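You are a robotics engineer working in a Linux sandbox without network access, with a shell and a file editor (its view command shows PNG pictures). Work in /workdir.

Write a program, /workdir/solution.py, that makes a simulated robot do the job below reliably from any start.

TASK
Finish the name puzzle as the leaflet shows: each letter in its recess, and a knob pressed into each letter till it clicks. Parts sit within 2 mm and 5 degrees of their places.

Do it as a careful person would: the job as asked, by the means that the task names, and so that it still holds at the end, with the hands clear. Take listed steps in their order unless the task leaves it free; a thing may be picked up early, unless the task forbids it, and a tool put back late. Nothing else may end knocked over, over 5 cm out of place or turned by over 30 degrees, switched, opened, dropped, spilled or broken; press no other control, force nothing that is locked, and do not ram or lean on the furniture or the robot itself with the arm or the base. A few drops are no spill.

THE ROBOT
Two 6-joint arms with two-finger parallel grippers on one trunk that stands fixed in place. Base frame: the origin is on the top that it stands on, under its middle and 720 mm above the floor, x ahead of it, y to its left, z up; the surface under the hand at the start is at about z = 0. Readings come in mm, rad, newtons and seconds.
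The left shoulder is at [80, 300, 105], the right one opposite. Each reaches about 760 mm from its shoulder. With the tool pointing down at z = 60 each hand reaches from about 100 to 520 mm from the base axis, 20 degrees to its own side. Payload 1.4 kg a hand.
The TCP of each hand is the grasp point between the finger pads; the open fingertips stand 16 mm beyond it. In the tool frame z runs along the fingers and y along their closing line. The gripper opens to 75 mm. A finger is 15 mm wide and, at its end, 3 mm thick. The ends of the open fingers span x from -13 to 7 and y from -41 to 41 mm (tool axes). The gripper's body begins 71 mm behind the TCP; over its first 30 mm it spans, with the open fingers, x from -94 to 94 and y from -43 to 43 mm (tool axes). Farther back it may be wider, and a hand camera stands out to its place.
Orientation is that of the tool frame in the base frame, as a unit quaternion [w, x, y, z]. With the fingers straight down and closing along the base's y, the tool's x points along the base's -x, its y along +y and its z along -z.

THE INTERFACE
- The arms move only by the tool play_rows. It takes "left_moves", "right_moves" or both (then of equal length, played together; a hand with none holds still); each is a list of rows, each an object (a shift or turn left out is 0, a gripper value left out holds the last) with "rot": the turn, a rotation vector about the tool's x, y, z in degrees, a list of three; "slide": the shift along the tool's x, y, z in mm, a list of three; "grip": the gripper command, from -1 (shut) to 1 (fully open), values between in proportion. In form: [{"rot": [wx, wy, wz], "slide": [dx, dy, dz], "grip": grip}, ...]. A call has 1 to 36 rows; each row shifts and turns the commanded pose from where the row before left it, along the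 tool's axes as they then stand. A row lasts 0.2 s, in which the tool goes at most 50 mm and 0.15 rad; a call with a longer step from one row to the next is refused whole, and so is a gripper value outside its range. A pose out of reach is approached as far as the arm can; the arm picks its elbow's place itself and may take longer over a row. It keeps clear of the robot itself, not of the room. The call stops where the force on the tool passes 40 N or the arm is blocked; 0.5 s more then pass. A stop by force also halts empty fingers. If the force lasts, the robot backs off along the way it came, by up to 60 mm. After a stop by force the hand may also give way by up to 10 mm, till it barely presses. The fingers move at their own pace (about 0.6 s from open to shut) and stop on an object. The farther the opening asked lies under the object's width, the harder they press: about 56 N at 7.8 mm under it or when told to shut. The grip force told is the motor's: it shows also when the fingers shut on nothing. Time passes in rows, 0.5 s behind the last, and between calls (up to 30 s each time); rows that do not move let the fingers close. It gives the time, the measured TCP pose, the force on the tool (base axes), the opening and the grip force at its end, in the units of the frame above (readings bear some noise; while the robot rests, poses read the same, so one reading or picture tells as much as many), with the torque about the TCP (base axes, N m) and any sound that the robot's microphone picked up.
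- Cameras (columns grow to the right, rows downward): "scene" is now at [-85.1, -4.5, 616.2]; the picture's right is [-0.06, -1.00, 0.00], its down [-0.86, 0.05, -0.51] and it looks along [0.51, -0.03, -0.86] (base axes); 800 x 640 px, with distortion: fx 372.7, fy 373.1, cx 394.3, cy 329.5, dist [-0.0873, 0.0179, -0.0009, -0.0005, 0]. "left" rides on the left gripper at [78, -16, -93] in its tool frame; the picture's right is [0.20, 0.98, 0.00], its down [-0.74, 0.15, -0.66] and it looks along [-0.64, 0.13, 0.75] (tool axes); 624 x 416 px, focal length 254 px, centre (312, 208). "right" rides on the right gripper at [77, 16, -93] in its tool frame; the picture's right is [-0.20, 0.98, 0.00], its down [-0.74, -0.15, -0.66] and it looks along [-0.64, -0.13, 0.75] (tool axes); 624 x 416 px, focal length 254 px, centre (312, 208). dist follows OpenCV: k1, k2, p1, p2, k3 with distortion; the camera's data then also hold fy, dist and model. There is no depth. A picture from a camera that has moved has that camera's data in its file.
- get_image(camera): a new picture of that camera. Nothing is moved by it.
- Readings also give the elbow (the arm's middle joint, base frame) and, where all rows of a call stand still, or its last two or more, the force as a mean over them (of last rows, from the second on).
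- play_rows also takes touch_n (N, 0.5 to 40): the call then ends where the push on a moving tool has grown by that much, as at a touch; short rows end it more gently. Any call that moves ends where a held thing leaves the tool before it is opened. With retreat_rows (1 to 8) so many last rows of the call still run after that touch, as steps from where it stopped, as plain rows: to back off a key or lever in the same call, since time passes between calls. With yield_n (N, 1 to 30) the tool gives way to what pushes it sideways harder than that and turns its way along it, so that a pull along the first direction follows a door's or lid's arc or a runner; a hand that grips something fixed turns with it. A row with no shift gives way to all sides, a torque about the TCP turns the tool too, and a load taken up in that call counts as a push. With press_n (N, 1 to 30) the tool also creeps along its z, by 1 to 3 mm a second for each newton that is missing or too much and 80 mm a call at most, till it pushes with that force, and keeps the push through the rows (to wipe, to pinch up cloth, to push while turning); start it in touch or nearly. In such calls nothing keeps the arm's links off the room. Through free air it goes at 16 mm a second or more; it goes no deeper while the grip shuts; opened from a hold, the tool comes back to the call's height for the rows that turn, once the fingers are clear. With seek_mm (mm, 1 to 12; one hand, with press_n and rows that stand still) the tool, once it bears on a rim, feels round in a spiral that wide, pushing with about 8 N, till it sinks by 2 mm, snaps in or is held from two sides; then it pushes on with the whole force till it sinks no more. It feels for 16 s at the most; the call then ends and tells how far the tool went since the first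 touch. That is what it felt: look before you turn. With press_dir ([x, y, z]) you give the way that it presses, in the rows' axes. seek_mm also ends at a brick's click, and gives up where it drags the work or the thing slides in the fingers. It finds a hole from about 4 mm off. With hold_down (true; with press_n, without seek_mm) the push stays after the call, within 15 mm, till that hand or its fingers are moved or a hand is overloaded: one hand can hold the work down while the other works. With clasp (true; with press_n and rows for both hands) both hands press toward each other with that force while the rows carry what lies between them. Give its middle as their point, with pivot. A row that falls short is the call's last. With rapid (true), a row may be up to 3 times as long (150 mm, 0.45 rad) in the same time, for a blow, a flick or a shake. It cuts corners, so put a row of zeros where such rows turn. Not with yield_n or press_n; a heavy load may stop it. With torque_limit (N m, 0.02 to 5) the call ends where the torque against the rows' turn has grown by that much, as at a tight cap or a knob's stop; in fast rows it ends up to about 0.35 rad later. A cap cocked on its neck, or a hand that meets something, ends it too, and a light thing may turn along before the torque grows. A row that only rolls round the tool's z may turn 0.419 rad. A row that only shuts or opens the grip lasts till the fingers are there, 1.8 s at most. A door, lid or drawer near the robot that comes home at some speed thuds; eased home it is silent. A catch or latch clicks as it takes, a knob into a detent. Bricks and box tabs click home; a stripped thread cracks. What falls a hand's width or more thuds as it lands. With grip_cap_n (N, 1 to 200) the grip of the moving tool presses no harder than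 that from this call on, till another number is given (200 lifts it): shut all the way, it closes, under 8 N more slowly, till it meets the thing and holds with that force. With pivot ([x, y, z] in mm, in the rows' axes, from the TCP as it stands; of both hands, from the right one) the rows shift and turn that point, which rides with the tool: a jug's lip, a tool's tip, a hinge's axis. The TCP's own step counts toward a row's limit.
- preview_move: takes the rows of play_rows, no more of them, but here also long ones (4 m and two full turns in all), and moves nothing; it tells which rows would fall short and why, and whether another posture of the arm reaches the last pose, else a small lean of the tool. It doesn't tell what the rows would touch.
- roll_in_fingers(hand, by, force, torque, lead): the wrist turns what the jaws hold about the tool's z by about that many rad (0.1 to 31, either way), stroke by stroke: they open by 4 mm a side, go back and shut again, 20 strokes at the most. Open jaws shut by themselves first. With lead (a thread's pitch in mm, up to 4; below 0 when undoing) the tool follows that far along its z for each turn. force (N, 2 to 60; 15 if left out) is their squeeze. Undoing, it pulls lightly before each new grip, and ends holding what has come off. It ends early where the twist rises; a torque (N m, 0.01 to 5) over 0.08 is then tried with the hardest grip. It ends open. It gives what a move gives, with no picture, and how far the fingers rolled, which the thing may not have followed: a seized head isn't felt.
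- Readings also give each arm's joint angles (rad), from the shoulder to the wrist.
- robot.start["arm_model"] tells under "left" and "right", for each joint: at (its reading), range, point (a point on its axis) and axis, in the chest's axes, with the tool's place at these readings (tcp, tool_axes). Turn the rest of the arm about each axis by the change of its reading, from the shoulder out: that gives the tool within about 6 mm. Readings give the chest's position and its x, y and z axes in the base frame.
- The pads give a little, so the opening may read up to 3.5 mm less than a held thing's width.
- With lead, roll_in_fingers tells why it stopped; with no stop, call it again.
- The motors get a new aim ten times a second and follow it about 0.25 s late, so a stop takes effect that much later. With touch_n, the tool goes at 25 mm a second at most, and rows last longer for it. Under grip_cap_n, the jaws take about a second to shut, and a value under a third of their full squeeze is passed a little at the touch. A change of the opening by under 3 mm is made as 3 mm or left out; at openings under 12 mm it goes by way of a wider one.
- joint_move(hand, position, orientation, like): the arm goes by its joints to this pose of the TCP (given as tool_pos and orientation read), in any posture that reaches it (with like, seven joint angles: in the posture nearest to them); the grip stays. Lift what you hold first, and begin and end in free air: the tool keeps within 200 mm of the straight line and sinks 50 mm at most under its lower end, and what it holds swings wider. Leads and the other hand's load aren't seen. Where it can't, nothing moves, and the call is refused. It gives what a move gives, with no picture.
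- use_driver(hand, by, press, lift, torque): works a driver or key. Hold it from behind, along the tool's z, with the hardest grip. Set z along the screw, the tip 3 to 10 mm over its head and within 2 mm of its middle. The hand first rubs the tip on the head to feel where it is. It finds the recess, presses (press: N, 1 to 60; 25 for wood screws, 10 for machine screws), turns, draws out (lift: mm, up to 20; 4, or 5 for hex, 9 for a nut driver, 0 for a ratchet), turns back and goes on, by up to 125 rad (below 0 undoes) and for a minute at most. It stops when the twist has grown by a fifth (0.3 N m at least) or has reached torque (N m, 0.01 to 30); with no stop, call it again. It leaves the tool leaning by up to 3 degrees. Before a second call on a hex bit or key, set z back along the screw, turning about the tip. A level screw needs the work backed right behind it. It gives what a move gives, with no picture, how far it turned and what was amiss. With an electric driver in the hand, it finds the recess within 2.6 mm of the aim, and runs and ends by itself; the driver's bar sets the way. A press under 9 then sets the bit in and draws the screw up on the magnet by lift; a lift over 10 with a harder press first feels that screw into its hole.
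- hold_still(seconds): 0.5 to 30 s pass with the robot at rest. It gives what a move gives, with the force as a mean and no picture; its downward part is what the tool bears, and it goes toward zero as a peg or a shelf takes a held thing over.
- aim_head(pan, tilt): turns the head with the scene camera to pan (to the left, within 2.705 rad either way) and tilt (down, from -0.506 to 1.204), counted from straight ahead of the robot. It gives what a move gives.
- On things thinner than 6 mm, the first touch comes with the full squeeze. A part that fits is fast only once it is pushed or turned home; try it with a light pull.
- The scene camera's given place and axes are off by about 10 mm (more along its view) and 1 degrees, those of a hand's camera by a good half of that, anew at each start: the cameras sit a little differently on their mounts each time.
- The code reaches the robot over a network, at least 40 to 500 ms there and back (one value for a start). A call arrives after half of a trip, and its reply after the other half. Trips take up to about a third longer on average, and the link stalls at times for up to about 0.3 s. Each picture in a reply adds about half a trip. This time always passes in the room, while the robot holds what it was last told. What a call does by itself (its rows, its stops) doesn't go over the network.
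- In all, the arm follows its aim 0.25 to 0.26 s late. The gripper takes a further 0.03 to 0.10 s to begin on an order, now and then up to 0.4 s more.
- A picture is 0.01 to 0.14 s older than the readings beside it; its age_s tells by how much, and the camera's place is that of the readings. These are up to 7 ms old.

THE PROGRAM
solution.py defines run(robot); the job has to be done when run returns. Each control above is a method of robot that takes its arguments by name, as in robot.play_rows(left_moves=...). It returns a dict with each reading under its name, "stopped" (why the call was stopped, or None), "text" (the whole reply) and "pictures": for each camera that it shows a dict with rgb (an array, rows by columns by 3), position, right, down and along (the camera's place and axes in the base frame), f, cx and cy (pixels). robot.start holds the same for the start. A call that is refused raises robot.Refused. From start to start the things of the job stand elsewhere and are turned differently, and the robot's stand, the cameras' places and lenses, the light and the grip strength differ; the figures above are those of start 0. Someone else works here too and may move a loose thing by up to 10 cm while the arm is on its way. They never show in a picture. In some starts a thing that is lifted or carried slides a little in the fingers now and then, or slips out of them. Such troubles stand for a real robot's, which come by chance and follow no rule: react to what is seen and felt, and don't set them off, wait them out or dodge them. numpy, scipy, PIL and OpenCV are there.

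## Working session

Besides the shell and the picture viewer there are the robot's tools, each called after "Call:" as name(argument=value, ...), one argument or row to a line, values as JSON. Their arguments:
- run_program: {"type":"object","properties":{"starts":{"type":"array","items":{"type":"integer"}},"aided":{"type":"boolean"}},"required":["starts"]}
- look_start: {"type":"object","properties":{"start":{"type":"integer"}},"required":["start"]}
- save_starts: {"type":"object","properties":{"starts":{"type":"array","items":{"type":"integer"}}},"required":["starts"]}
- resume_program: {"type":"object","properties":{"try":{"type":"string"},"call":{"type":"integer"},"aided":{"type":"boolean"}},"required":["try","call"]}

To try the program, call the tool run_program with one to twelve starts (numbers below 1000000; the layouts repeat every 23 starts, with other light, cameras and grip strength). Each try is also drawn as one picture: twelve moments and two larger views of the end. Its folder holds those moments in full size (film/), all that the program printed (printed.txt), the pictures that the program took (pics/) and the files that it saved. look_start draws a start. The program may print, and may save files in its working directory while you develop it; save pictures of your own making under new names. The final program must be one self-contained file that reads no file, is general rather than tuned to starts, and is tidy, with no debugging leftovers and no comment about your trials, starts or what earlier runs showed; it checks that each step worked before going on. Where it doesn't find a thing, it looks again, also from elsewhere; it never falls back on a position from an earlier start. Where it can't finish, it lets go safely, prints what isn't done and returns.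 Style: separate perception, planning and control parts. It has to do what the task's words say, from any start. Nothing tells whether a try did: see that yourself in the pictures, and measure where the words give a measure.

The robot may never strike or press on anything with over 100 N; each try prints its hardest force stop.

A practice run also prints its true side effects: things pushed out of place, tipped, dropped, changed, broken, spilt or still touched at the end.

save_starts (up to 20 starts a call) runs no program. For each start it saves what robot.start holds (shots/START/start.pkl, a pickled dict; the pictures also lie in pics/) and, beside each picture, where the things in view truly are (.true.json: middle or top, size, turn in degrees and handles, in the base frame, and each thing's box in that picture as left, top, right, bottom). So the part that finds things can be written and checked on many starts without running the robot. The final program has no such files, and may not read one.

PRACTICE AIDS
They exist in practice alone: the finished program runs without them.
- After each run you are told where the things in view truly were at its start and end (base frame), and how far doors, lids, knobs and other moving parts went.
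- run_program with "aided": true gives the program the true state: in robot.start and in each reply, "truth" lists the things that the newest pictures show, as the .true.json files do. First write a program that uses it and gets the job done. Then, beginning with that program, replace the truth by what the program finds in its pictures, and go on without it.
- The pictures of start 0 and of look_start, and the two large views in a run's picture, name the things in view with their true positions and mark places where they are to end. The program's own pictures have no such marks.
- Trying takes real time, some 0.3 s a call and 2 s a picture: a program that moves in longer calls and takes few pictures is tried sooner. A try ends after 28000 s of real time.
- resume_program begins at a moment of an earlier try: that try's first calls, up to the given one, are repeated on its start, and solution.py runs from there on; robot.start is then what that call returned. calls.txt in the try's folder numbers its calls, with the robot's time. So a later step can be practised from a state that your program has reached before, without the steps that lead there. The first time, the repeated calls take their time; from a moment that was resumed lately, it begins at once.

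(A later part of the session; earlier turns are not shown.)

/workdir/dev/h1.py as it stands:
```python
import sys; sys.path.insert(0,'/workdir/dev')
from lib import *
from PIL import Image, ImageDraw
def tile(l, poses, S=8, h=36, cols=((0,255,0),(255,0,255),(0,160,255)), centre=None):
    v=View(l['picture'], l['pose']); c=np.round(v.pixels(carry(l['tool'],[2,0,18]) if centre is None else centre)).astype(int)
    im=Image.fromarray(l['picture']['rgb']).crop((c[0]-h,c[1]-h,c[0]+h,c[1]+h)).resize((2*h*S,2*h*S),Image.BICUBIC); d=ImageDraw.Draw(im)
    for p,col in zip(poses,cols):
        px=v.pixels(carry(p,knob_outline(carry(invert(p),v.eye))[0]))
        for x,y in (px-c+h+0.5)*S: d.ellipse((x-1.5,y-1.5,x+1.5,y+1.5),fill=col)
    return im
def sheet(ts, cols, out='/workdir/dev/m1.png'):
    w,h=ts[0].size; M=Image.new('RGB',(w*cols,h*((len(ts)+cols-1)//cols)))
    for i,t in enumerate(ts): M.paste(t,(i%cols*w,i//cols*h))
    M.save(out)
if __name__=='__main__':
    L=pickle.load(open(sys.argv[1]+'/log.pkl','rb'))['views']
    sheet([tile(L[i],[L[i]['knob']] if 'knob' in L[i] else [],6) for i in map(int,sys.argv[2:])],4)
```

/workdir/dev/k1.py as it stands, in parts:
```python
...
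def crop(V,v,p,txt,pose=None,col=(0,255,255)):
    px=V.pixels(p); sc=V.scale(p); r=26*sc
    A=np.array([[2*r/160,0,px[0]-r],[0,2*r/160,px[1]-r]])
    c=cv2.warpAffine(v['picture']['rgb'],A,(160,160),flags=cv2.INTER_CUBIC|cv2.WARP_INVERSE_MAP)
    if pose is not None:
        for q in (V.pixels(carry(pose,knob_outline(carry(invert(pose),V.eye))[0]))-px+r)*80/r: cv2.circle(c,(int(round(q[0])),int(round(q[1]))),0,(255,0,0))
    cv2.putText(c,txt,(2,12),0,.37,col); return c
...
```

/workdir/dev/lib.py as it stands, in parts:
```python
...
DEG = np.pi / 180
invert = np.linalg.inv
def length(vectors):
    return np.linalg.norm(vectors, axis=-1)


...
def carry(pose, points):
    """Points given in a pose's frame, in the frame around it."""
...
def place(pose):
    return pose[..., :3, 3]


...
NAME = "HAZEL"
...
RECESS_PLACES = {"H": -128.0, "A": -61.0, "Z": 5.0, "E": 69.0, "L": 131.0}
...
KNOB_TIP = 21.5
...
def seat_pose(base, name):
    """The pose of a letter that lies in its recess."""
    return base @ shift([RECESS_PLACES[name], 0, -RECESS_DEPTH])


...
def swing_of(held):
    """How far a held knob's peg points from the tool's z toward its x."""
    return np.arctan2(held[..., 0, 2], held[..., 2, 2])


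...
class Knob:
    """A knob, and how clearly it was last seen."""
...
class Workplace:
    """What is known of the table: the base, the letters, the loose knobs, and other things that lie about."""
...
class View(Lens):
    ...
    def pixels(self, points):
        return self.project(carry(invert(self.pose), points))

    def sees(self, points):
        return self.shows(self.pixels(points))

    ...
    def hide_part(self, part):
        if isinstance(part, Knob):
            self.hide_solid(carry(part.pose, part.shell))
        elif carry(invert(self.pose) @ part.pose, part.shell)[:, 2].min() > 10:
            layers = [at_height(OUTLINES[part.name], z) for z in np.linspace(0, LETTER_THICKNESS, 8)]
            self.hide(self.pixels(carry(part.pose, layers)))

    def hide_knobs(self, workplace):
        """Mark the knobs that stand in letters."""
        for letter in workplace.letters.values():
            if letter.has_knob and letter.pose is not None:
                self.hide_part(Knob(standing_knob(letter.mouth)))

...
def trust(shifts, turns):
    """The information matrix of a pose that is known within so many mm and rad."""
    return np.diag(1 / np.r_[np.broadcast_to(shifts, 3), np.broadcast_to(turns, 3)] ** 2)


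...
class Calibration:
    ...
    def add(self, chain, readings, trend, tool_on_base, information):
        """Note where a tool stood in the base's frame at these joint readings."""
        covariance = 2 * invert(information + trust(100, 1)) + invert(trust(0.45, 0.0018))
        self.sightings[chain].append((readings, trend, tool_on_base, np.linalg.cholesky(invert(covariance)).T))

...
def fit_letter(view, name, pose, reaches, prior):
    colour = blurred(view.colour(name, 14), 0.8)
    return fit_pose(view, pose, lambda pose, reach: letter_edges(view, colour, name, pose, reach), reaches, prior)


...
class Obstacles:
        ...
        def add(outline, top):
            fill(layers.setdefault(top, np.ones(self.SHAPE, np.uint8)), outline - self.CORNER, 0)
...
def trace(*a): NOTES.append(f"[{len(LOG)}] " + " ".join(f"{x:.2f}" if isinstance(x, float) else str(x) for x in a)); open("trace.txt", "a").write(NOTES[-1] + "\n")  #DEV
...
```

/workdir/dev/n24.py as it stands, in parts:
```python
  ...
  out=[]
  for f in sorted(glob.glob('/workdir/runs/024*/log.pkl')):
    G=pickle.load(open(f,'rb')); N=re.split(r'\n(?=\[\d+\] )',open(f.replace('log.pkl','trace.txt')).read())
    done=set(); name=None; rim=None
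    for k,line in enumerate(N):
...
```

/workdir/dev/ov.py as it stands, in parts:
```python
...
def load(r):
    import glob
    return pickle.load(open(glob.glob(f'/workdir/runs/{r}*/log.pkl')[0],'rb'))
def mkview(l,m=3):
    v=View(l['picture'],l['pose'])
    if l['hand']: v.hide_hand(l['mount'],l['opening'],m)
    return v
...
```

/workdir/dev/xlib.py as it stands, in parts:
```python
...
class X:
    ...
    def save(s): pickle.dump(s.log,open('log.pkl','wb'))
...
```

View /workdir/dev/m1.png

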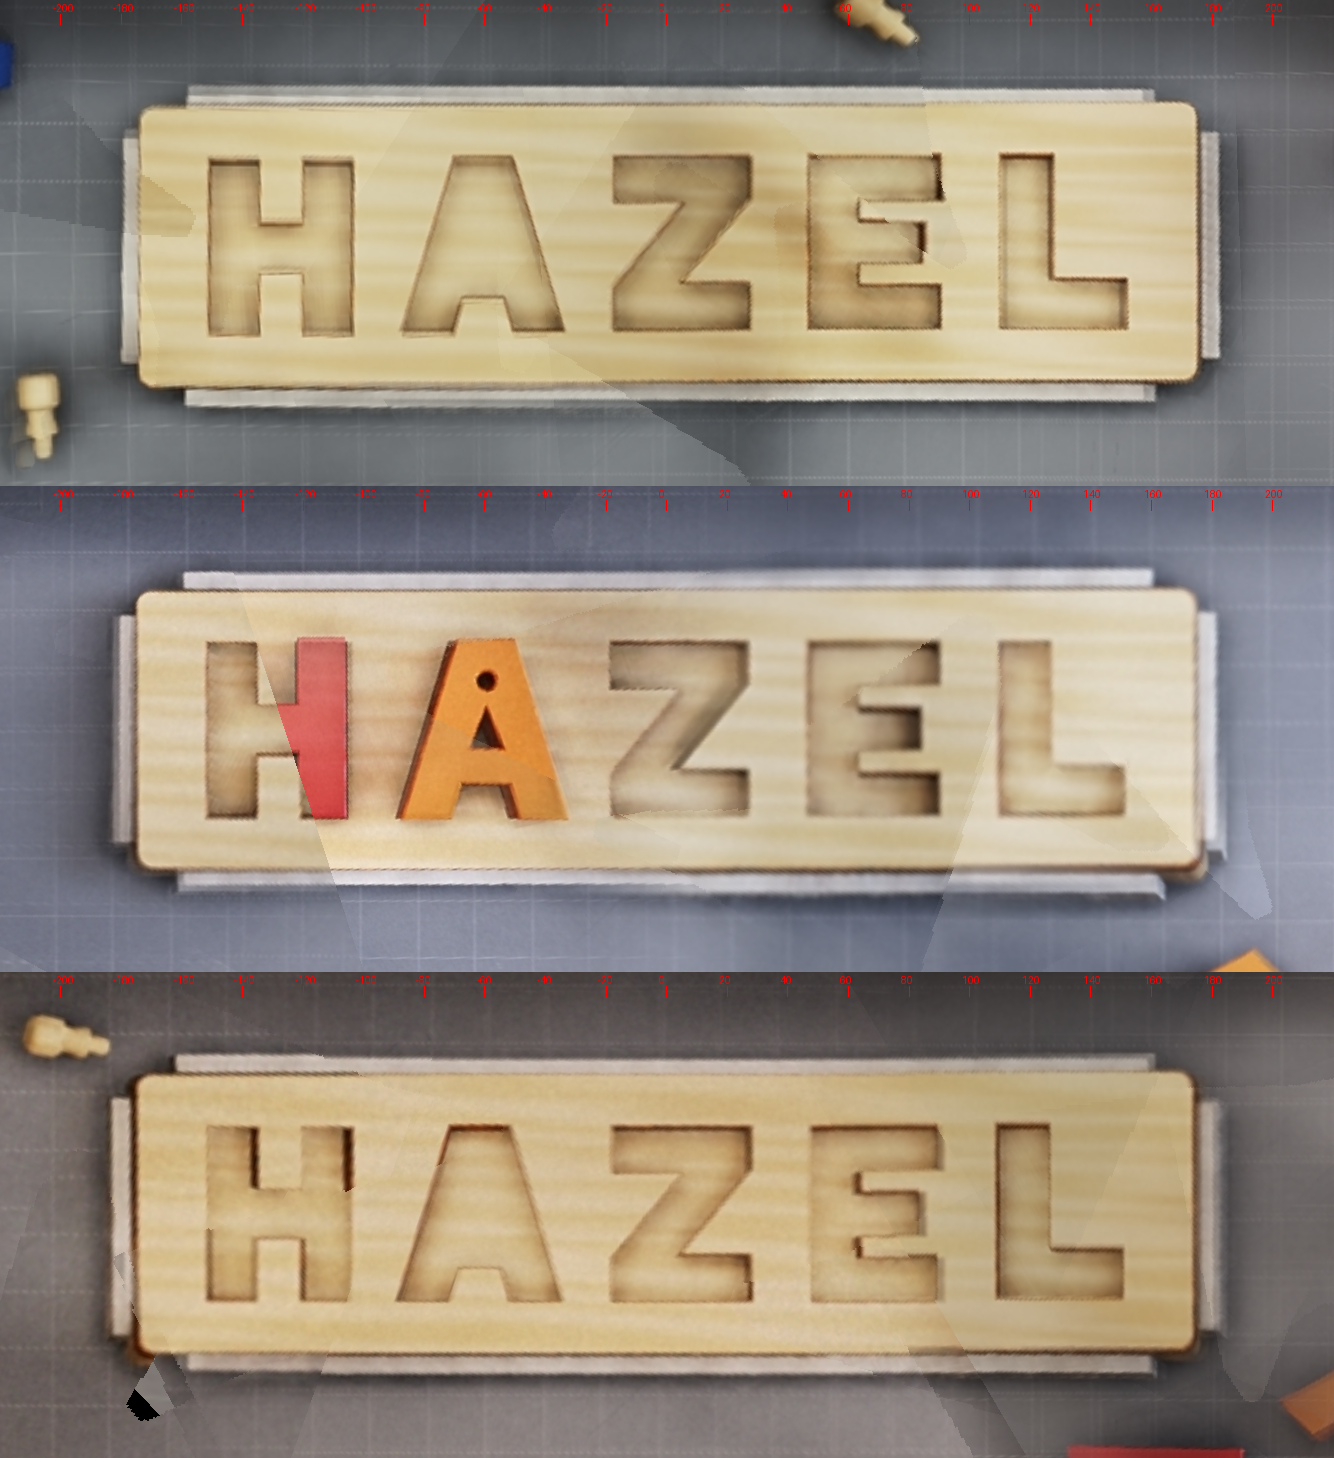

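```bash
cd /workdir/dev; cat > n28.py <<'E'
from ov import *
from n24 import rim_edges
import glob,re
out=[]
for f in sorted(glob.glob('/workdir/runs/024*/log.pkl')):
    G=pickle.load(open(f,'rb')); N=re.split(r'\n(?=\[\d+\] )',open(f.replace('log.pkl','trace.txt')).read())
    knobs=set(); cur=None
    for k,line in enumerate(N):
        if '=====' in line: cur=line.split()[3]
        if 'HEARD snap' in line: knobs.add(cur)
        m=re.match(r'\[(\d+)\] +pivot \[(.*)\] (.*)',line)
        if not m: continue
        i=int(m.group(1)); u,vv,_=map(float,m.group(2).split())
        if i+1>=len(G['views']) or 'knobs' not in G['views'][i] or 'knobs' not in G['views'][i+1]: print(f[18:29],i,'broken'); continue
        l,l2=G['views'][i],G['views'][i+1]
        W=Workplace(G['base'])
        for n in NAME: W.letters[n].seated=True; W.letters[n].pose=seat_pose(W.base,n); W.letters[n].has_knob=n in knobs
        v=mkview(l); v.hide_part(Knob(l['knobs'][0])); v.hide_knobs(W)
        face=carry(W.base,[u,vv,-8.5]); inward=W.base[:3,:3]@(np.array([-np.sign(u),0,0]) if abs(u)==181 else np.array([0,-np.sign(vv),0]))
        name=min(NAME,key=lambda n:abs(RECESS_PLACES[n]-u))
        P=seat_pose(W.base,name)
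        fit=fit_letter(v,name,P,(8,6,4,3,2,2),trust((3,3,3),(0.005,0.005,0.02)))
        d=place(fit.pose)-place(P)
        sw=[swing_of(invert(x['tool'])@x['knobs'][0])/DEG for x in (l,l2)]
        pl=[p for p in G['plays'] if l['time']<p['time']<=l2['time']]
        held=invert(l['tool'])@l['knobs'][0]
        tips=np.array([carry(p['tool']@held,KNOB_TIP*Z)-face for p in pl]); fw=tips@inward
        j=np.argmax(fw>-1.8+d@inward)
        print(f[18:29],i,l['hand'],(u,vv),m.group(3),'swing %.0f -> %.0f'%tuple(sw),'short %.1f high %.1f'%(d@inward,-d[2]),'sup %.2f %d'%(fit.support,fit.count),'contact height %.1f'%(tips[j,2]+3.5-d[2]), 'BAD' if abs(sw[1]-8)>15 else '')
E
python n28.py
```

```text
start24/log 84 left (-20.0, -52.0) 46.00 swing 84 -> -17 short 1.3 high -0.5 sup 0.52 71 contact height 7.4 BAD
start24/log 86 left (-181.0, -22.0) 46.00 swing -16 -> 5 short 0.0 high -0.0 sup 0.00 0 contact height 3.2 
start24/log 93 right (181.0, -0.0) 46.00 swing 50 -> 56 short -1.5 high 1.7 sup 0.89 57 contact height 4.4 BAD
start24/log 95 right (181.0, -0.0) 46.00 swing 73 -> 65 short 0.5 high 2.3 sup 0.91 53 contact height 8.4 BAD
start24/log 97 right (181.0, -0.0) 46.00 swing 55 -> 24 short 1.3 high 1.8 sup 0.86 59 contact height 7.2 BAD
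start24/log 99 right (181.0, -0.0) 46.00 swing 29 -> 18 short 1.1 high 1.4 sup 0.90 64 contact height 5.6 
start24/log 106 right (181.0, -0.0) 53.00 swing 76 -> 54 short 0.2 high 1.8 sup 0.85 60 contact height 3.7 BAD
start24/log 108 right (181.0, -22.0) 46.00 swing 56 -> 53 short -0.0 high 2.5 sup 1.00 32 contact height 8.4 BAD
start24/log 110 right (181.0, -22.0) 46.00 swing 54 -> 10 short 1.1 high 2.0 sup 1.00 33 contact height 7.3 
start24/log 120 right (181.0, -0.0) 46.00 swing 52 -> 70 short -0.3 high 2.2 sup 0.86 56 contact height 5.3 BAD
start24/log 122 right (181.0, -0.0) 46.00 swing 70 -> 54 short 0.8 high 2.0 sup 0.86 59 contact height 5.0 BAD
start24/log 124 right (181.0, -22.0) 46.00 swing 54 -> 15 short 0.9 high 2.4 sup 1.00 27 contact height 7.0 
start24/log 134 right (181.0, -22.0) 46.00 swing 83 -> 77 short 0.9 high 0.8 sup 0.89 90 contact height 5.1 BAD
start24/log 136 right (181.0, -22.0) 46.00 swing 76 -> 57 short 1.3 high 1.1 sup 0.93 80 contact height 7.9 BAD
start24/log 138 right (181.0, -22.0) 46.00 swing 61 -> 58 short 0.7 high 2.1 sup 1.00 23 contact height 7.0 BAD
start24/log 140 right (181.0, -0.0) 46.00 swing 56 -> 49 short 0.6 high 2.3 sup 0.94 51 contact height 6.7 BAD
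start24/log 142 right (181.0, -0.0) 46.00 swing 48 -> 22 short 1.1 high 2.2 sup 0.90 54 contact height 5.9 
start24/log 147 right (181.0, -0.0) 46.00 swing 68 -> 57 short 0.8 high 1.9 sup 0.85 64 contact height 4.9 BAD
start24/log 149 right (181.0, -0.0) 46.00 swing 55 -> 54 short 1.1 high 2.2 sup 0.89 56 contact height 8.1 BAD
start24/log 151 right (181.0, -0.0) 46.00 swing 52 -> 34 short 1.2 high 2.3 sup 0.95 55 contact height 8.3 BAD
start24/log 153 right (181.0, -0.0) 46.00 swing 34 -> 20 short 1.4 high 1.3 sup 0.86 61 contact height 4.9 
start24/log 155 right (181.0, -0.0) 46.00 swing 20 -> 9 short 1.6 high 1.4 sup 0.90 66 contact height 4.8 
start24/log 163 right (181.0, -22.0) 53.00 swing 91 -> 89 short 1.3 high 1.3 sup 0.85 87 contact height 7.8 BAD
start24/log 165 right (181.0, -22.0) 46.00 swing 88 -> 87 short 1.3 high 1.2 sup 0.77 79 contact height 5.9 BAD
start24/log 167 right (181.0, -22.0) 46.00 swing 86 -> 84 short 1.6 high 1.1 sup 0.78 80 contact height 10.4 BAD
start24/log 169 right (181.0, -22.0) 46.00 swing 80 -> 82 short 1.2 high 1.3 sup 0.88 90 contact height 8.5 BAD
start24/log 171 right (181.0, -22.0) 46.00 swing 79 -> 82 short 2.2 high 1.1 sup 0.88 90 contact height 8.3 BAD
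start24/log 176 right (181.0, -22.0) 46.00 swing 87 -> 88 short 1.9 high 1.0 sup 0.81 83 contact height 7.4 BAD
start24/log 178 right (181.0, -22.0) 46.00 swing 80 -> 85 short 2.2 high 1.0 sup 0.77 79 contact height 9.1 BAD
start24/log 180 right (181.0, -22.0) 46.00 swing 79 -> 84 short 2.3 high 1.2 sup 0.88 90 contact height 10.2 BAD
start24/log 182 right (181.0, -22.0) 46.00 swing 79 -> 82 short 2.6 high 1.2 sup 0.83 85 contact height 8.9 BAD
start24/log 184 right (181.0, -22.0) 46.00 swing 78 -> 76 short 2.5 high 1.1 sup 0.90 92 contact height 10.6 BAD
start24/log 189 right (181.0, -22.0) 60.00 swing 100 -> 100 short 1.8 high 0.9 sup 0.75 77 contact height 8.8 BAD
start24/log 191 right (181.0, -22.0) 60.00 swing 100 -> 98 short 2.8 high 1.0 sup 0.80 82 contact height 12.1 BAD
start24/log 193 right (181.0, -22.0) 53.00 swing 99 -> 98 short 2.6 high 0.8 sup 0.83 85 contact height 11.5 BAD
start24/log 195 right (181.0, -22.0) 53.00 swing 98 -> 62 short 3.0 high 0.9 sup 0.76 78 contact height 11.5 BAD
start24/log 200 right (181.0, -0.0) 46.00 swing 53 -> 71 short 0.6 high 2.2 sup 0.96 49 contact height 6.9 BAD
start24/log 202 right (181.0, -0.0) 46.00 swing 68 -> 61 short 1.4 high 0.5 sup 0.78 53 contact height 6.8 BAD
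start24/log 204 right (181.0, -0.0) 46.00 swing 60 -> 58 short 0.7 high 2.2 sup 0.95 52 contact height 6.7 BAD
start24/log 206 right (181.0, -0.0) 46.00 swing 56 -> 49 short 0.3 high 2.1 sup 0.93 51 contact height 7.0 BAD
start24/log 208 right (181.0, -0.0) 46.00 swing 48 -> 29 short 1.2 high 1.8 sup 0.89 55 contact height 7.1 BAD
start24/log 213 right (181.0, -0.0) 46.00 swing 54 -> 55 short 1.1 high 1.9 sup 0.93 51 contact height 7.6 BAD
start24/log 215 right (181.0, -0.0) 46.00 swing 55 -> 49 short 0.5 high 2.4 sup 0.96 53 contact height 5.9 BAD
start24/log 217 right (181.0, -0.0) 46.00 swing 50 -> 17 short 1.3 high 2.0 sup 0.92 56 contact height 5.8 
start26/log 60 left (181.0, -22.0) 46.00 swing 84 -> 81 short 0.5 high 0.9 sup 0.90 73 contact height 4.6 BAD
start26/log 62 left (-181.0, -22.0) 46.00 swing 86 -> 10 short -0.0 high 1.5 sup 0.90 83 contact height 8.3 
start26/log 69 left (100.0, -52.0) 53.00 swing -66 -> -14 short 0.0 high -0.0 sup 0.00 0 contact height 5.2 BAD
start26/log 71 broken
start26/log 76 left (-181.0, -22.0) 46.00 swing 78 -> 57 short -1.1 high 1.5 sup 1.00 69 contact height 4.5 BAD
start26/log 78 left (-181.0, -22.0) 46.00 swing 57 -> 12 short -0.5 high 1.6 sup 1.00 59 contact height 5.8 
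start26/log 89 left (181.0, -22.0) 46.00 swing 77 -> 75 short 0.1 high 0.8 sup 0.87 62 contact height 5.7 BAD
start26/log 91 left (181.0, -22.0) 46.00 swing 75 -> 74 short 1.0 high 1.1 sup 0.88 64 contact height 10.4 BAD
start26/log 93 left (181.0, -22.0) 46.00 swing 75 -> 69 short 0.8 high 1.2 sup 0.90 66 contact height 4.0 BAD
start26/log 95 left (181.0, -22.0) 46.00 swing 71 -> 70 short 1.0 high 1.1 sup 0.91 59 contact height 6.1 BAD
start26/log 97 left (181.0, -22.0) 46.00 swing 70 -> 61 short 0.6 high 1.1 sup 0.90 62 contact height 1.6 BAD
start26/log 102 left (181.0, -22.0) 46.00 swing 78 -> 71 short 1.0 high 1.0 sup 0.89 71 contact height 4.7 BAD
start26/log 104 left (181.0, -22.0) 46.00 swing 71 -> 70 short 1.0 high 0.9 sup 0.89 59 contact height 3.5 BAD
start26/log 106 left (181.0, -22.0) 46.00 swing 71 -> 61 short 0.4 high 1.1 sup 0.89 59 contact height 1.4 BAD
start26/log 108 left (-181.0, -22.0) 46.00 swing 62 -> 28 short -0.7 high 1.5 sup 1.00 59 contact height 5.9 BAD
start26/log 110 left (-181.0, -22.0) 46.00 swing 29 -> 6 short -0.1 high 1.3 sup 0.97 76 contact height 6.1 
start26/log 120 left (181.0, -22.0) 46.00 swing 78 -> 77 short 0.1 high 0.9 sup 0.88 65 contact height 6.1 BAD
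start26/log 122 left (181.0, -22.0) 46.00 swing 75 -> 65 short 0.6 high 1.0 sup 0.89 65 contact height 5.3 BAD
start26/log 124 left (-181.0, -22.0) 46.00 swing 72 -> 5 short -0.7 high 1.7 sup 1.00 59 contact height 4.8 
start26/log 134 left (181.0, -22.0) 46.00 swing 76 -> 75 short 1.1 high 1.1 sup 0.89 63 contact height 4.2 BAD
start26/log 136 left (181.0, -22.0) 46.00 swing 73 -> 72 short 1.1 high 0.9 sup 0.89 68 contact height 10.6 BAD
start26/log 138 left (181.0, -22.0) 46.00 swing 70 -> 67 short 1.3 high 0.8 sup 0.88 63 contact height 11.6 BAD
start26/log 140 left (-181.0, -22.0) 46.00 swing 70 -> 7 short -0.7 high 1.4 sup 1.00 73 contact height 4.6 
start29/log 80 left (60.0, -52.0) 46.00 swing -52 -> -8 short -0.5 high 0.9 sup 1.00 28 contact height 2.6 BAD
start29/log 82 left (60.0, -52.0) 46.00 swing -22 -> -6 short 0.9 high 0.8 sup 0.98 48 contact height 4.0 
start29/log 84 left (0.0, -52.0) 46.00 swing -7 -> 4 short 0.9 high 0.8 sup 0.95 41 contact height 5.1 
start29/log 91 left (-181.0, -22.0) 46.00 swing 67 -> 13 short -0.4 high 1.0 sup 1.00 75 contact height 3.7 
start29/log 98 right (140.0, -52.0) 46.00 swing 71 -> 74 short -0.2 high 1.9 sup 0.92 91 contact height 4.4 BAD
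start29/log 100 right (120.0, -52.0) 46.00 swing 71 -> 66 short 0.1 high 1.5 sup 0.87 73 contact height 2.7 BAD
start29/log 102 right (140.0, -52.0) 46.00 swing 59 -> 61 short 0.8 high 1.9 sup 0.89 87 contact height 9.6 BAD
start29/log 104 right (140.0, -52.0) 46.00 swing 58 -> 56 short 1.0 high 2.3 sup 0.86 82 contact height 9.7 BAD
start29/log 106 right (140.0, -52.0) 46.00 swing 67 -> 41 short -0.3 high 2.0 sup 0.84 70 contact height 5.1 BAD
start29/log 111 left (181.0, -22.0) 46.00 swing 77 -> 77 short 2.2 high 0.7 sup 0.93 95 contact height 8.8 BAD
start29/log 113 left (181.0, -22.0) 46.00 swing 76 -> 52 short 2.6 high 0.3 sup 0.90 75 contact height 8.8 BAD
start29/log 115 left (-181.0, -22.0) 46.00 swing 70 -> 60 short -0.6 high 1.1 sup 1.00 75 contact height 3.1 BAD
start29/log 117 left (-181.0, -22.0) 46.00 swing 64 -> 7 short 0.1 high 1.3 sup 1.00 75 contact height 6.4 
start30/log 71 right (181.0, -0.0) 46.00 swing 54 -> 23 short 0.5 high 1.7 sup 1.00 30 contact height 7.3 BAD
start30/log 73 right (181.0, -0.0) 46.00 swing 23 -> 9 short 0.1 high 1.4 sup 0.88 46 contact height 3.5 
start30/log 80 left (-40.0, -52.0) 46.00 swing 70 -> 29 short -0.2 high -0.1 sup 0.35 28 contact height 2.7 BAD
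start30/log 82 left (-60.0, -52.0) 46.00 swing 34 -> 15 short 2.1 high 5.9 sup 0.53 55 contact height 10.6 
start30/log 90 right (181.0, -22.0) 46.00 swing 84 -> -3 short -0.1 high 0.5 sup 0.98 61 contact height 2.2 
start30/log 92 right (100.0, -52.0) 46.00 swing -2 -> 9 short 0.6 high 1.1 sup 0.99 66 contact height 5.0 
start30/log 99 right (181.0, -22.0) 66.00 swing -84 -> 2 short 0.0 high -0.0 sup 0.00 0 contact height 2.6 
start30/log 106 right (181.0, -22.0) 46.00 swing 75 -> 9 short 0.8 high 0.6 sup 0.93 53 contact height 4.3 
start32/log 50 left (-181.0, -22.0) 46.00 swing 85 -> 12 short -0.5 high 1.6 sup 0.91 71 contact height 4.4 
start32/log 57 left (-181.0, 0.0) 46.00 swing 69 -> 10 short 0.5 high 1.3 sup 1.00 60 contact height 4.7 
start32/log 66 left (181.0, -22.0) 46.00 swing 78 -> 49 short -0.4 high 0.5 sup 0.90 85 contact height 2.5 BAD
start32/log 68 left (-181.0, -22.0) 46.00 swing 49 -> 10 short -2.4 high 1.5 sup 1.00 59 contact height 4.0 
start32/log 78 left (181.0, -22.0) 46.00 swing 77 -> 53 short 0.9 high 0.9 sup 0.92 91 contact height 3.7 BAD
start32/log 80 left (-181.0, -22.0) 46.00 swing 62 -> 54 short -1.5 high 1.3 sup 1.00 59 contact height 4.6 BAD
start32/log 82 left (-181.0, -22.0) 46.00 swing 53 -> 27 short -0.8 high 1.7 sup 1.00 59 contact height 5.9 BAD
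start32/log 84 left (-181.0, 0.0) 46.00 swing 27 -> 7 short -0.6 high 1.3 sup 1.00 73 contact height 6.0 
start32/log 96 broken
start32/log 101 left (181.0, -22.0) 53.00 swing 84 -> 83 short -0.4 high 1.0 sup 0.89 83 contact height 7.3 BAD
start32/log 103 left (181.0, -22.0) 46.00 swing 82 -> 43 short -0.1 high 0.7 sup 0.88 84 contact height 4.5 BAD
start32/log 105 left (-181.0, -22.0) 46.00 swing 44 -> 12 short -1.9 high 1.5 sup 1.00 56 contact height 3.4 
start34/log 63 left (-20.0, -52.0) 46.00 swing 84 -> 8 short 0.2 high 1.3 sup 0.43 49 contact height 4.4 
start34/log 70 right (181.0, -0.0) 46.00 swing 69 -> 14 short 0.4 high 1.3 sup 0.96 50 contact height 3.3 
start34/log 79 right (20.0, -52.0) 46.00 swing -31 -> 4 short -0.4 high 0.8 sup 1.00 50 contact height 6.8 
start34/log 86 left (-60.0, -52.0) 46.00 swing -40 -> 16 short 0.0 high -0.0 sup 0.00 0 contact height 4.7 
start34/log 93 right (181.0, -0.0) 46.00 swing 69 -> 54 short -0.2 high 1.4 sup 1.00 46 contact height 3.1 BAD
start34/log 95 right (181.0, -0.0) 46.00 swing 52 -> 34 short 1.1 high 2.0 sup 1.00 36 contact height 7.1 BAD
start34/log 97 right (181.0, -0.0) 46.00 swing 35 -> 11 short 0.8 high 1.7 sup 0.91 53 contact height 4.6 
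start38/log 58 left (-60.0, -52.0) 46.00 swing 56 -> 57 short 0.7 high 0.9 sup 0.94 47 contact height 3.4 BAD
start38/log 60 left (-60.0, -52.0) 46.00 swing 56 -> 52 short 0.2 high 0.9 sup 0.94 50 contact height 3.9 BAD
start38/log 62 left (-60.0, -52.0) 46.00 swing 52 -> 20 short 1.4 high 0.6 sup 0.94 48 contact height 3.5 
start38/log 64 left (-40.0, -52.0) 46.00 swing 21 -> 16 short 1.1 high 0.8 sup 0.89 41 contact height 5.4 
start38/log 71 left (-20.0, -52.0) 46.00 swing 90 -> 81 short 1.7 high 2.2 sup 0.57 50 contact height 5.3 BAD
start38/log 73 left (-20.0, -52.0) 46.00 swing 87 -> 78 short 1.8 high 1.6 sup 0.63 57 contact height 3.7 BAD
start38/log 75 left (-20.0, -52.0) 46.00 swing 82 -> 61 short 1.7 high 1.5 sup 0.66 60 contact height 2.3 BAD
start38/log 77 left (-60.0, -52.0) 46.00 swing 67 -> 61 short 0.9 high 1.3 sup 0.94 48 contact height 6.4 BAD
start38/log 79 left (-40.0, -52.0) 46.00 swing 68 -> 68 short -0.1 high 0.7 sup 0.89 33 contact height 5.9 BAD
start38/log 84 left (-40.0, -52.0) 46.00 swing 63 -> 53 short 1.5 high 1.1 sup 0.91 30 contact height 6.7 BAD
start38/log 86 left (-60.0, -52.0) 46.00 swing 53 -> 51 short 1.1 high 0.8 sup 0.94 47 contact height 8.2 BAD
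start38/log 88 left (-60.0, -52.0) 46.00 swing 50 -> 24 short 1.4 high 0.6 sup 0.94 48 contact height 5.2 BAD
start38/log 90 left (-40.0, -52.0) 46.00 swing 25 -> 16 short 0.9 high 0.5 sup 0.89 41 contact height 3.5 
start38/log 97 right (181.0, -22.0) 46.00 swing -67 -> 10 short 0.0 high -0.0 sup 0.00 0 contact height 3.7 
start38/log 107 right (181.0, -0.0) 46.00 swing -59 -> 8 short 0.0 high -0.0 sup 0.00 0 contact height 6.7 
start38/log 117 right (181.0, 22.0) 46.00 swing 77 -> 12 short -0.2 high -0.2 sup 0.82 78 contact height 3.7 
start42/log 55 left (-181.0, -22.0) 46.00 swing -38 -> 12 short 0.2 high 1.1 sup 1.00 24 contact height 5.6 
start42/log 62 left (-20.0, -52.0) 46.00 swing 80 -> 79 short 0.8 high 1.0 sup 0.77 88 contact height 3.8 BAD
start42/log 64 left (-20.0, -52.0) 46.00 swing 78 -> 50 short -0.1 high 1.7 sup 0.72 83 contact height 3.3 BAD
start42/log 66 left (-80.0, -52.0) 46.00 swing 50 -> 15 short 1.5 high 0.6 sup 0.92 92 contact height 6.8 
start42/log 73 right (181.0, 0.0) 46.00 swing 54 -> 44 short -0.2 high 2.0 sup 1.00 31 contact height 7.1 BAD
start42/log 75 right (181.0, 0.0) 46.00 swing 42 -> 6 short 0.4 high 1.6 sup 1.00 39 contact height 5.6 
start42/log 85 broken
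start42/log 91 right (181.0, 0.0) 46.00 swing 55 -> 9 short -1.0 high 1.7 sup 1.00 29 contact height 4.8 
start42/log 101 right (181.0, -22.0) 46.00 swing 83 -> -2 short 0.1 high 0.7 sup 0.76 51 contact height 6.1 
start42/log 103 right (140.0, -52.0) 46.00 swing -4 -> 8 short 1.8 high 2.0 sup 1.00 56 contact height 6.4 
```

```bash
cd /workdir/dev; cat > n29.py <<'E'
from ov import *
import glob
c=[]
for f in sorted(glob.glob('/workdir/runs/024*/log.pkl')):
    G=pickle.load(open(f,'rb'))
    for i,l in enumerate(G['views']):
        if not l['hand'] or i<16: continue
        for su in (-1,1):
            P=carry(G['base'],[160*su,-52,-6]); e=carry(invert(G['base']),place(l['pose']))
            d=e-[160*su,-52,-6]
            if length(d)<190 and d[1]<-0.45*length(d) and d[0]*su>0.1*length(d):
                v=mkview(l)
                if v.sees(carry(G['base'],[(160*su+a,-52+b,-6) for a in (-12,12) for b in (-10,10)])).all(): c.append((length(d),f,i,su,l,G['base']))
c.sort(key=lambda x:x[0]); ims=[]
for d,f,i,su,l,B in c[:24:4]:
    v=mkview(l); S=10; h=34; ce=np.round(v.pixels(carry(B,[160*su,-50,-6]))).astype(int)
    im=Image.fromarray(l['picture']['rgb']).crop((ce[0]-h,ce[1]-h,ce[0]+h,ce[1]+h)).resize((2*h*S//3*2,)*2,Image.BICUBIC); dr=ImageDraw.Draw(im); S=im.size[0]/(2*h)
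    def line(pts,col): dr.line([tuple(p) for p in (v.pixels(carry(B,pts))-ce+h+0.5)*S],fill=col)
    line([(130*su,-52,-2),(160*su,-52,-2),(160*su,-47,-2),(130*su,-47,-2)],(255,0,0)); line([(130*su,-52,-12),(160*su,-52,-12),(160*su,-52,-2)],(0,255,255)); line([(130*su,-46,0),(175*su,-46,0),(175*su,-20,0)],(255,255,0))
    dr.text((3,3),f'{f[18:29]} {i} {d:.0f}'); ims.append(im)
sheet(ims,3)
E
python n29.py; grep -h "stop" ../shots/0/*.true.json | head; python - <<'E'
import json,glob
f=sorted(glob.glob('/workdir/shots/0/**/*.true.json',recursive=True)); print(f)
d=json.load(open(f[0])); print(json.dumps(d)[:3000])
E
```

```text
['/workdir/shots/0/pics/000_left.true.json', '/workdir/shots/0/pics/000_right.true.json', '/workdir/shots/0/pics/000_scene.true.json']
{"time_s": 0.0, "things": [{"name": "puzzle letter", "centre": [239.0, -318.0, 14.0], "size": [46.0, 56.0, 15.0], "yaw": -107.0, "tilt": 0, "foot_top_z": [6.0, 21.0]}, {"name": "puzzle letter", "centre": [197.0, -224.0, 14.0], "size": [52.0, 56.0, 15.0], "yaw": 6.0, "tilt": 0, "foot_top_z": [6.0, 21.0]}, {"name": "puzzle letter", "centre": [204.0, 209.0, 14.0], "size": [44.0, 56.0, 15.0], "yaw": 36.0, "tilt": 0, "foot_top_z": [6.0, 21.0]}, {"name": "puzzle letter", "centre": [158.0, -395.0, 14.0], "size": [42.0, 56.0, 15.0], "yaw": 92.0, "tilt": 0, "foot_top_z": [6.0, 21.0]}, {"name": "puzzle letter", "centre": [331.0, 252.0, 14.0], "size": [40.0, 56.0, 15.0], "yaw": 111.0, "tilt": 0, "foot_top_z": [6.0, 21.0], "box": [224, 91, 289, 160]}, {"name": "puzzle knob", "centre": [377.0, 301.0, 12.0], "size": [13.0, 13.0, 28.0], "yaw": 41.0, "tilt": 83, "foot_top_z": [3.0, 21.0], "box": [297, 162, 316, 185]}, {"name": "puzzle knob", "centre": [199.0, 86.0, 12.0], "size": [13.0, 13.0, 28.0], "yaw": -168.0, "tilt": 83, "foot_top_z":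 [3.0, 21.0]}, {"name": "puzzle knob", "centre": [306.0, 399.0, 6.0], "size": [13.0, 13.0, 28.0], "yaw": -95.0, "tilt": 83, "foot_top_z": [-3.0, 15.0], "box": [416, 109, 431, 141]}, {"name": "puzzle knob", "centre": [353.0, -477.0, 6.0], "size": [13.0, 13.0, 28.0], "yaw": -57.0, "tilt": 83, "foot_top_z": [-3.0, 15.0]}, {"name": "puzzle knob", "centre": [369.0, -272.0, 12.0], "size": [13.0, 13.0, 28.0], "yaw": -109.0, "tilt": 83, "foot_top_z": [3.0, 21.0]}, {"name": "name puzzle base", "centre": [295.0, -50.0, 12.0], "size": [350.0, 92.0, 12.0], "yaw": -90.0, "tilt": 0, "foot_top_z": [6.0, 18.0], "box": [0, 0, 110, 110]}, {"name": "project board", "centre": [275.0, -50.0, 8.0], "size": [840.0, 240.0, 16.0], "yaw": -90.0, "tilt": 0, "foot_top_z": [0.0, 16.0], "box": [0, 0, 444, 193]}, {"name": "yellow t-shirt", "centre": [140.0, 540.0, 32.0], "corners": [[45.0, 500.0, 13.0], [139.0, 434.0, 18.0], [255.0, 581.0, 11.0], [158.0, 649.0, 2.0]], "top_z": 114.0, "own_corners": [[144.0, 461.0, 1.0], [141.0, 533.0, 1.0], [244.0, 579.0, 1.0], [65.0, 479.0, 1.0]], "lies_open": 0.21, "neck": [165.0, 634.0, 2.0], "box": [612, 21, 624, 91]}, {"name": "leaflet", "centre": [502.0, 41.0, 273.0], "size": [420.0, 193.0, 265.0], "yaw": -89.0, "tilt": 0, "foot_top_z": [140.0, 405.0], "box": [0, 282, 231, 416]}, {"name": "dish of teal paint", "centre": [710.0, 340.0, 148.0], "size": [90.0, 88.0, 15.0], "yaw": 90.0, "tilt": 0, "foot_top_z": [140.0, 155.0]}, {"name": "round gift tag", "centre": [715.0, -288.0, 154.0], "size": [62.0, 62.0, 1.0], "yaw": 90.0, "tilt": 0, "foot_top_z": [154.0, 155.0]}]}grep: ../shots/0/*.true.json: No such file or directory
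```

View /workdir/dev/m1.png

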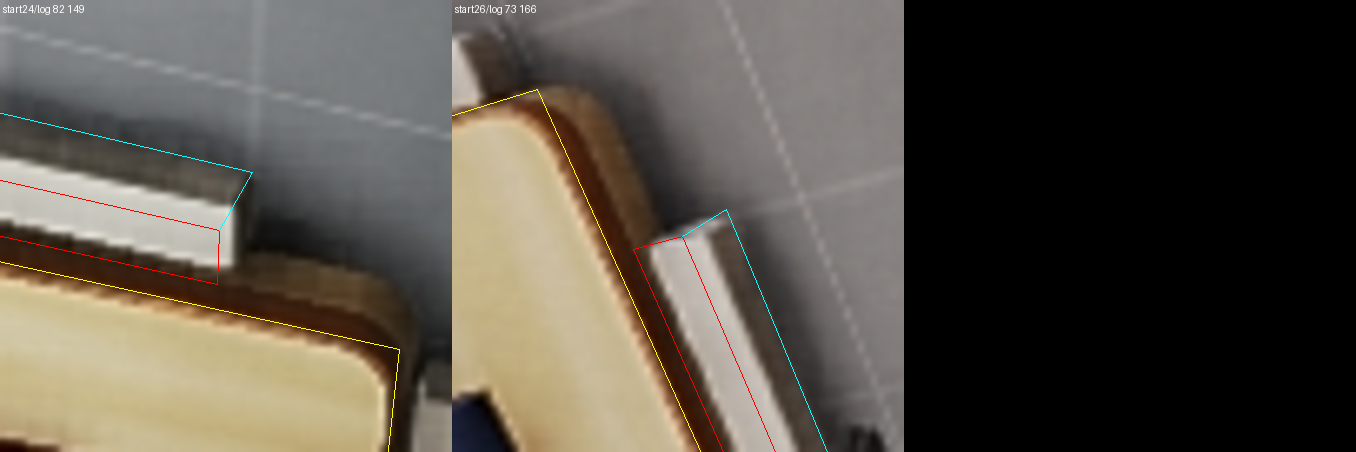

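```bash
cd /workdir/dev; cat > n30.py <<'E'
from ov import *
import glob,re
import matplotlib; matplotlib.use('Agg'); import matplotlib.pyplot as plt
E
python -c "import matplotlib" 2>&1 | tail -1
cat > n30.py <<'E'
from ov import *
import glob,re
im=Image.new('RGB',(1400,900),'white'); dr=ImageDraw.Draw(im); S=28
def P(a,h,col): return (col*700+600+a*S, 850-h*S)
rows=[]
for f in sorted(glob.glob('/workdir/runs/024*/log.pkl')):
    G=pickle.load(open(f,'rb')); N=re.split(r'\n(?=\[\d+\] )',open(f.replace('log.pkl','trace.txt')).read())
    knobs=set(); cur=None
    for k,line in enumerate(N):
        if '=====' in line: cur=line.split()[3]
        if 'HEARD snap' in line: knobs.add(cur)
        m=re.match(r'\[(\d+)\] +pivot \[(.*)\] (.*)',line)
        if not m: continue
        i=int(m.group(1)); u,vv,_=map(float,m.group(2).split())
        if i+1>=len(G['views']) or 'knobs' not in G['views'][i] or 'knobs' not in G['views'][i+1]: continue
        l,l2=G['views'][i],G['views'][i+1]
        W=Workplace(G['base'])
        for n in NAME: W.letters[n].seated=True; W.letters[n].pose=seat_pose(W.base,n); W.letters[n].has_knob=n in knobs
        v=mkview(l); v.hide_part(Knob(l['knobs'][0])); v.hide_knobs(W)
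        face=carry(W.base,[u,vv,-12]); inward=W.base[:3,:3]@(np.array([-np.sign(u),0,0]) if abs(u)==181 else np.array([0,-np.sign(vv),0]))
        name=min(NAME,key=lambda n:abs(RECESS_PLACES[n]-u)); Pp=seat_pose(W.base,name)
        fit=fit_letter(v,name,Pp,(8,6,4,3,2,2),trust((3,3,3),(0.005,0.005,0.02)))
        if fit.support<0.7: continue
        face=face+place(fit.pose)-place(Pp)+0.6*Z
        sw=[swing_of(invert(x['tool'])@x['knobs'][0])/DEG for x in (l,l2)]
        if sw[0]<45: continue
        ks=[j for j in range(k,len(N)) if ' guide ' in N[j]][:14]
        pl=[p for p in G['plays'] if ks[0]-1<=p['note']<=ks[-1]]
        held=invert(l['tool'])@l['knobs'][0]
        heads=np.array([place(p['tool']@held)-face for p in pl]); rim=np.array([carry(p['tool']@held,[2.4,0,KNOB_TIP])-face for p in pl])
        fw=rim@inward; j=np.argmax(fw>0); t=-fw[j-1]/(fw[j]-fw[j-1]); hc=rim[j-1,2]+t*(rim[j,2]-rim[j-1,2])
        ok=sw[1]<35; rows.append((hc,sw[0],sw[1]))
        dr.line([P(a,h,ok) for a,h in zip(heads@inward,heads[:,2])],fill=(0,150,0) if ok else (200,0,0))
for col in (0,1):
    th=np.linspace(0,60,30)*DEG
    dr.line([P(-21.5*np.sin(t)-2.4*np.cos(t),21.5*np.cos(t)+2.4*np.sin(t),col) for t in th],fill=(0,0,0),width=3)
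    dr.line([P(-21.5*np.sin(t)-2.4*np.cos(t),21.5*np.cos(t)-2.4*np.sin(t)+6,col) for t in th],fill=(0,0,255),width=3)
im.save('m1.png'); print(np.array(sorted(rows)).round(1).T)
E
python n30.py
```

```text
ModuleNotFoundError: No module named 'matplotlib'
[[  2.5   3.    3.5   3.8   4.    4.3   4.4   4.5   4.5   4.5   4.5   4.6   4.6   4.7   4.7   4.8   4.9   4.9   5.    5.    5.    5.1   5.1   5.1   5.2   5.3   5.5   5.6   5.6   5.6   5.6   5.7
    5.7   5.8   5.8   5.8   5.8   5.9   5.9   6.    6.    6.1   6.2   6.2   6.2   6.3   6.4   6.4   6.4   6.5   6.6   6.6   6.6   6.6   6.6   6.7   6.7   6.7   6.7   6.8   6.8   6.9   6.9   7.
    7.    7.    7.1   7.2   7.2   7.3   7.4   7.4   7.4   7.5   7.7   7.7   7.8   7.8   7.9   8.1   8.1   8.1   8.2   8.3   8.3   8.7   8.8   8.9   8.9   9.1   9.1   9.3   9.4   9.5   9.9  10.9
   11.2  11.8  11.8]
 [ 70.8  70.   77.8  70.9  83.6  68.5  68.7  77.9  56.4  51.7  81.5  50.1  70.3  80.2  77.   66.7  71.2  77.3  83.5  75.   76.3  56.3  48.7  70.4  76.3  77.9  77.2  69.2  75.3  63.6  77.7  84.8
   67.8  83.   57.   50.3  54.9  74.7  71.5  67.8  71.9  62.4  69.7  68.4  66.9  51.8  83.3  77.5  53.3  53.6  49.6  48.3  52.6  58.5  61.8  52.9  54.4  86.1  53.8  58.9  66.7  55.8  48.1  62.9
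   59.6  55.4  61.1  50.2  70.5  53.9  70.1  55.7  75.9  55.5  53.6  84.1  55.2  72.6  56.   87.6  52.4  52.4  91.4  80.   85.6  80.4  78.9  79.   86.7  78.7  73.5  76.   76.6 100.1  78.   74.8
   97.9  98.9  99.7]
 [ 61.4  60.7  49.1  65.7  -3.1  53.6  14.   49.9  57.5  19.8  43.2  56.2  60.4  79.   12.1  12.6  70.   53.   80.5  68.6  53.6  52.2   9.9   7.2  74.8  70.6  75.1  10.4  64.9   7.1  56.9  11.9
   68.   77.4  12.2  24.4   8.8   9.   74.1  56.8   5.3  53.6  54.3  60.6  41.1  70.   -2.2  76.6  27.   10.4  17.1  22.   71.1  56.1  28.4  51.1  23.   10.   54.8  61.4  61.3  49.3  28.9  53.4
   57.5  49.2  57.8  15.1  69.8  44.   67.1  52.7  57.3  24.1  15.4  83.5  53.9  71.7  48.5  86.7  33.7  34.1  88.6  85.1  84.4  82.2  83.6  82.   87.6  81.5  64.8  51.7  77.   99.8  76.4  74.
   62.4  98.3  98.5]]
```

View /workdir/dev/m1.png

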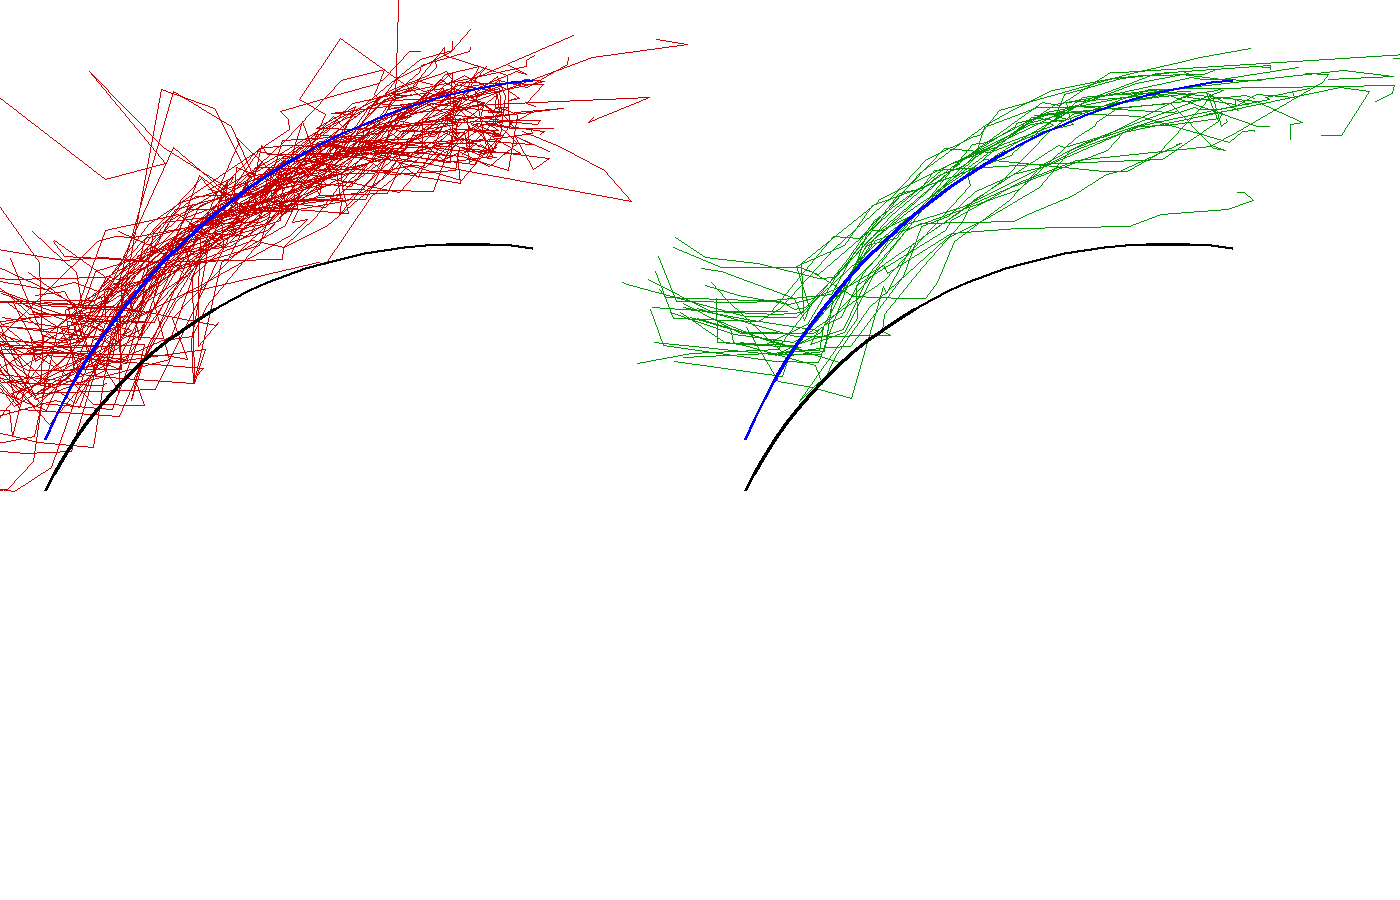

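```bash
cd /workdir/dev; cat > n31.py <<'E'
from ov import *
import glob,re
A=[];Gd={}
for f in sorted(glob.glob('/workdir/runs/024*/trace.txt')):
    N=open(f).read().split('\n'); g=0
    for k,line in enumerate(N):
        if ' lower -5.00' in line and (' left ' in N[k-1] and 'move' not in N[k-1]):
            A.append([float(x) for x in re.findall(r'\[([^\]]*)\]',line)[1].split()])
        if ' guide ' in line:
            Gd.setdefault(g,[]).append([float(x) for x in re.findall(r'\[([^\]]*)\]',line)[1].split()]); g+=1
        else: g=0
A=np.array(A); print(len(A),'after slide: mean',A.mean(0),'sd',A.std(0),np.percentile(length(A[:,:2]),[50,90,99]))
for g in range(14):
    a=np.array(Gd[g]); print(g,len(a),'z mean %.2f sd %.2f'%(a[:,2].mean(),a[:,2].std()),'xy',np.percentile(length(a[:,:2]),[50,90,99]),'z',np.percentile(a[:,2],[1,10,90,99]))
E
python n31.py; grep -n "guide" ../runs/024_start*/trace.txt | awk '{gsub(/[\[\]]/," "); if ($5>7||$5<-7||$6>7||$6<-7||$4>7||$4<-7) print}' | head -20
```

```text
116 after slide: mean [-0.22 -0.2  -4.01] sd [1.22 1.25 2.71] [1.56 2.69 4.5 ]
0 137 z mean 0.91 sd 1.29 xy [1.71 3.31 4.53] z [-1.32 -0.32  2.29  3.23]
1 137 z mean 1.24 sd 1.11 xy [1.57 3.34 5.08] z [-0.8   0.    2.54  3.58]
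2 137 z mean 1.94 sd 1.27 xy [1.57 2.71 4.37] z [-1.55  0.34  3.46  4.32]
3 137 z mean 1.13 sd 2.16 xy [1.99 3.54 5.24] z [-6.06 -1.74  3.18  5.16]
4 137 z mean 0.65 sd 1.53 xy [1.78 3.49 5.68] z [-3.53 -1.31  2.28  3.77]
5 137 z mean 0.34 sd 1.22 xy [1.79 3.42 6.12] z [-2.43 -1.03  1.7   2.76]
6 137 z mean -0.07 sd 1.17 xy [1.2  2.96 6.53] z [-2.79 -1.18  1.09  2.45]
7 135 z mean -0.08 sd 1.08 xy [1.17 2.5  4.03] z [-2.37 -1.18  1.    1.83]
8 135 z mean -0.27 sd 1.11 xy [1.15 2.35 3.67] z [-2.76 -1.19  0.8   1.35]
9 135 z mean -0.33 sd 1.08 xy [1.22 2.76 4.65] z [-2.25 -1.31  0.69  1.41]
10 134 z mean -0.51 sd 0.91 xy [1.22 3.02 5.42] z [-2.3  -1.72  0.71  1.34]
11 133 z mean -0.63 sd 0.86 xy [1.26 3.97 6.44] z [-2.4  -1.84  0.48  1.03]
12 133 z mean -0.56 sd 0.81 xy [1.18 3.39 6.8 ] z [-2.5  -1.74  0.37  1.  ]
13 133 z mean -0.58 sd 0.85 xy [1.23 3.77 6.81] z [-2.65 -1.87  0.5   0.97]
../runs/024_start24/trace.txt:1487: 85        guide  -9.51  1.09 -1.53    1.07 -1.25  0.13 
../runs/024_start24/trace.txt:1488: 85        guide  -9.62  1.88 -0.5     1.28 -1.24  0.02 
../runs/024_start24/trace.txt:1489: 85        guide  -9.32  2.4  -0.5     1.29 -1.13 -0.08 
../runs/024_start26/trace.txt:1168: 92        guide   0.31  1.29 -8.07   -0.18  0.26 -0.11 
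../runs/024_start32/trace.txt:1203: 92        guide   7.87  2.26 -2.22    1.69 -0.56 -0.33 
../runs/024_start32/trace.txt:1204: 92        guide   7.49  1.86 -2.02    1.85 -0.52 -0.53 
../runs/024_start34/trace.txt:506: 41        guide   8.4  -1.27 -7.47   -2.26 -0.14  0.93 
../runs/024_start34/trace.txt:507: 41        guide  10.89 -1.17 -8.14   -2.56 -0.48  0.83 
../runs/024_start34/trace.txt:508: 41        guide  11.47 -1.01 -8.92   -2.48 -0.47  0.56 
../runs/024_start34/trace.txt:509: 41        guide  10.48 -0.45 -8.88   -2.33 -0.62  0.4  
```

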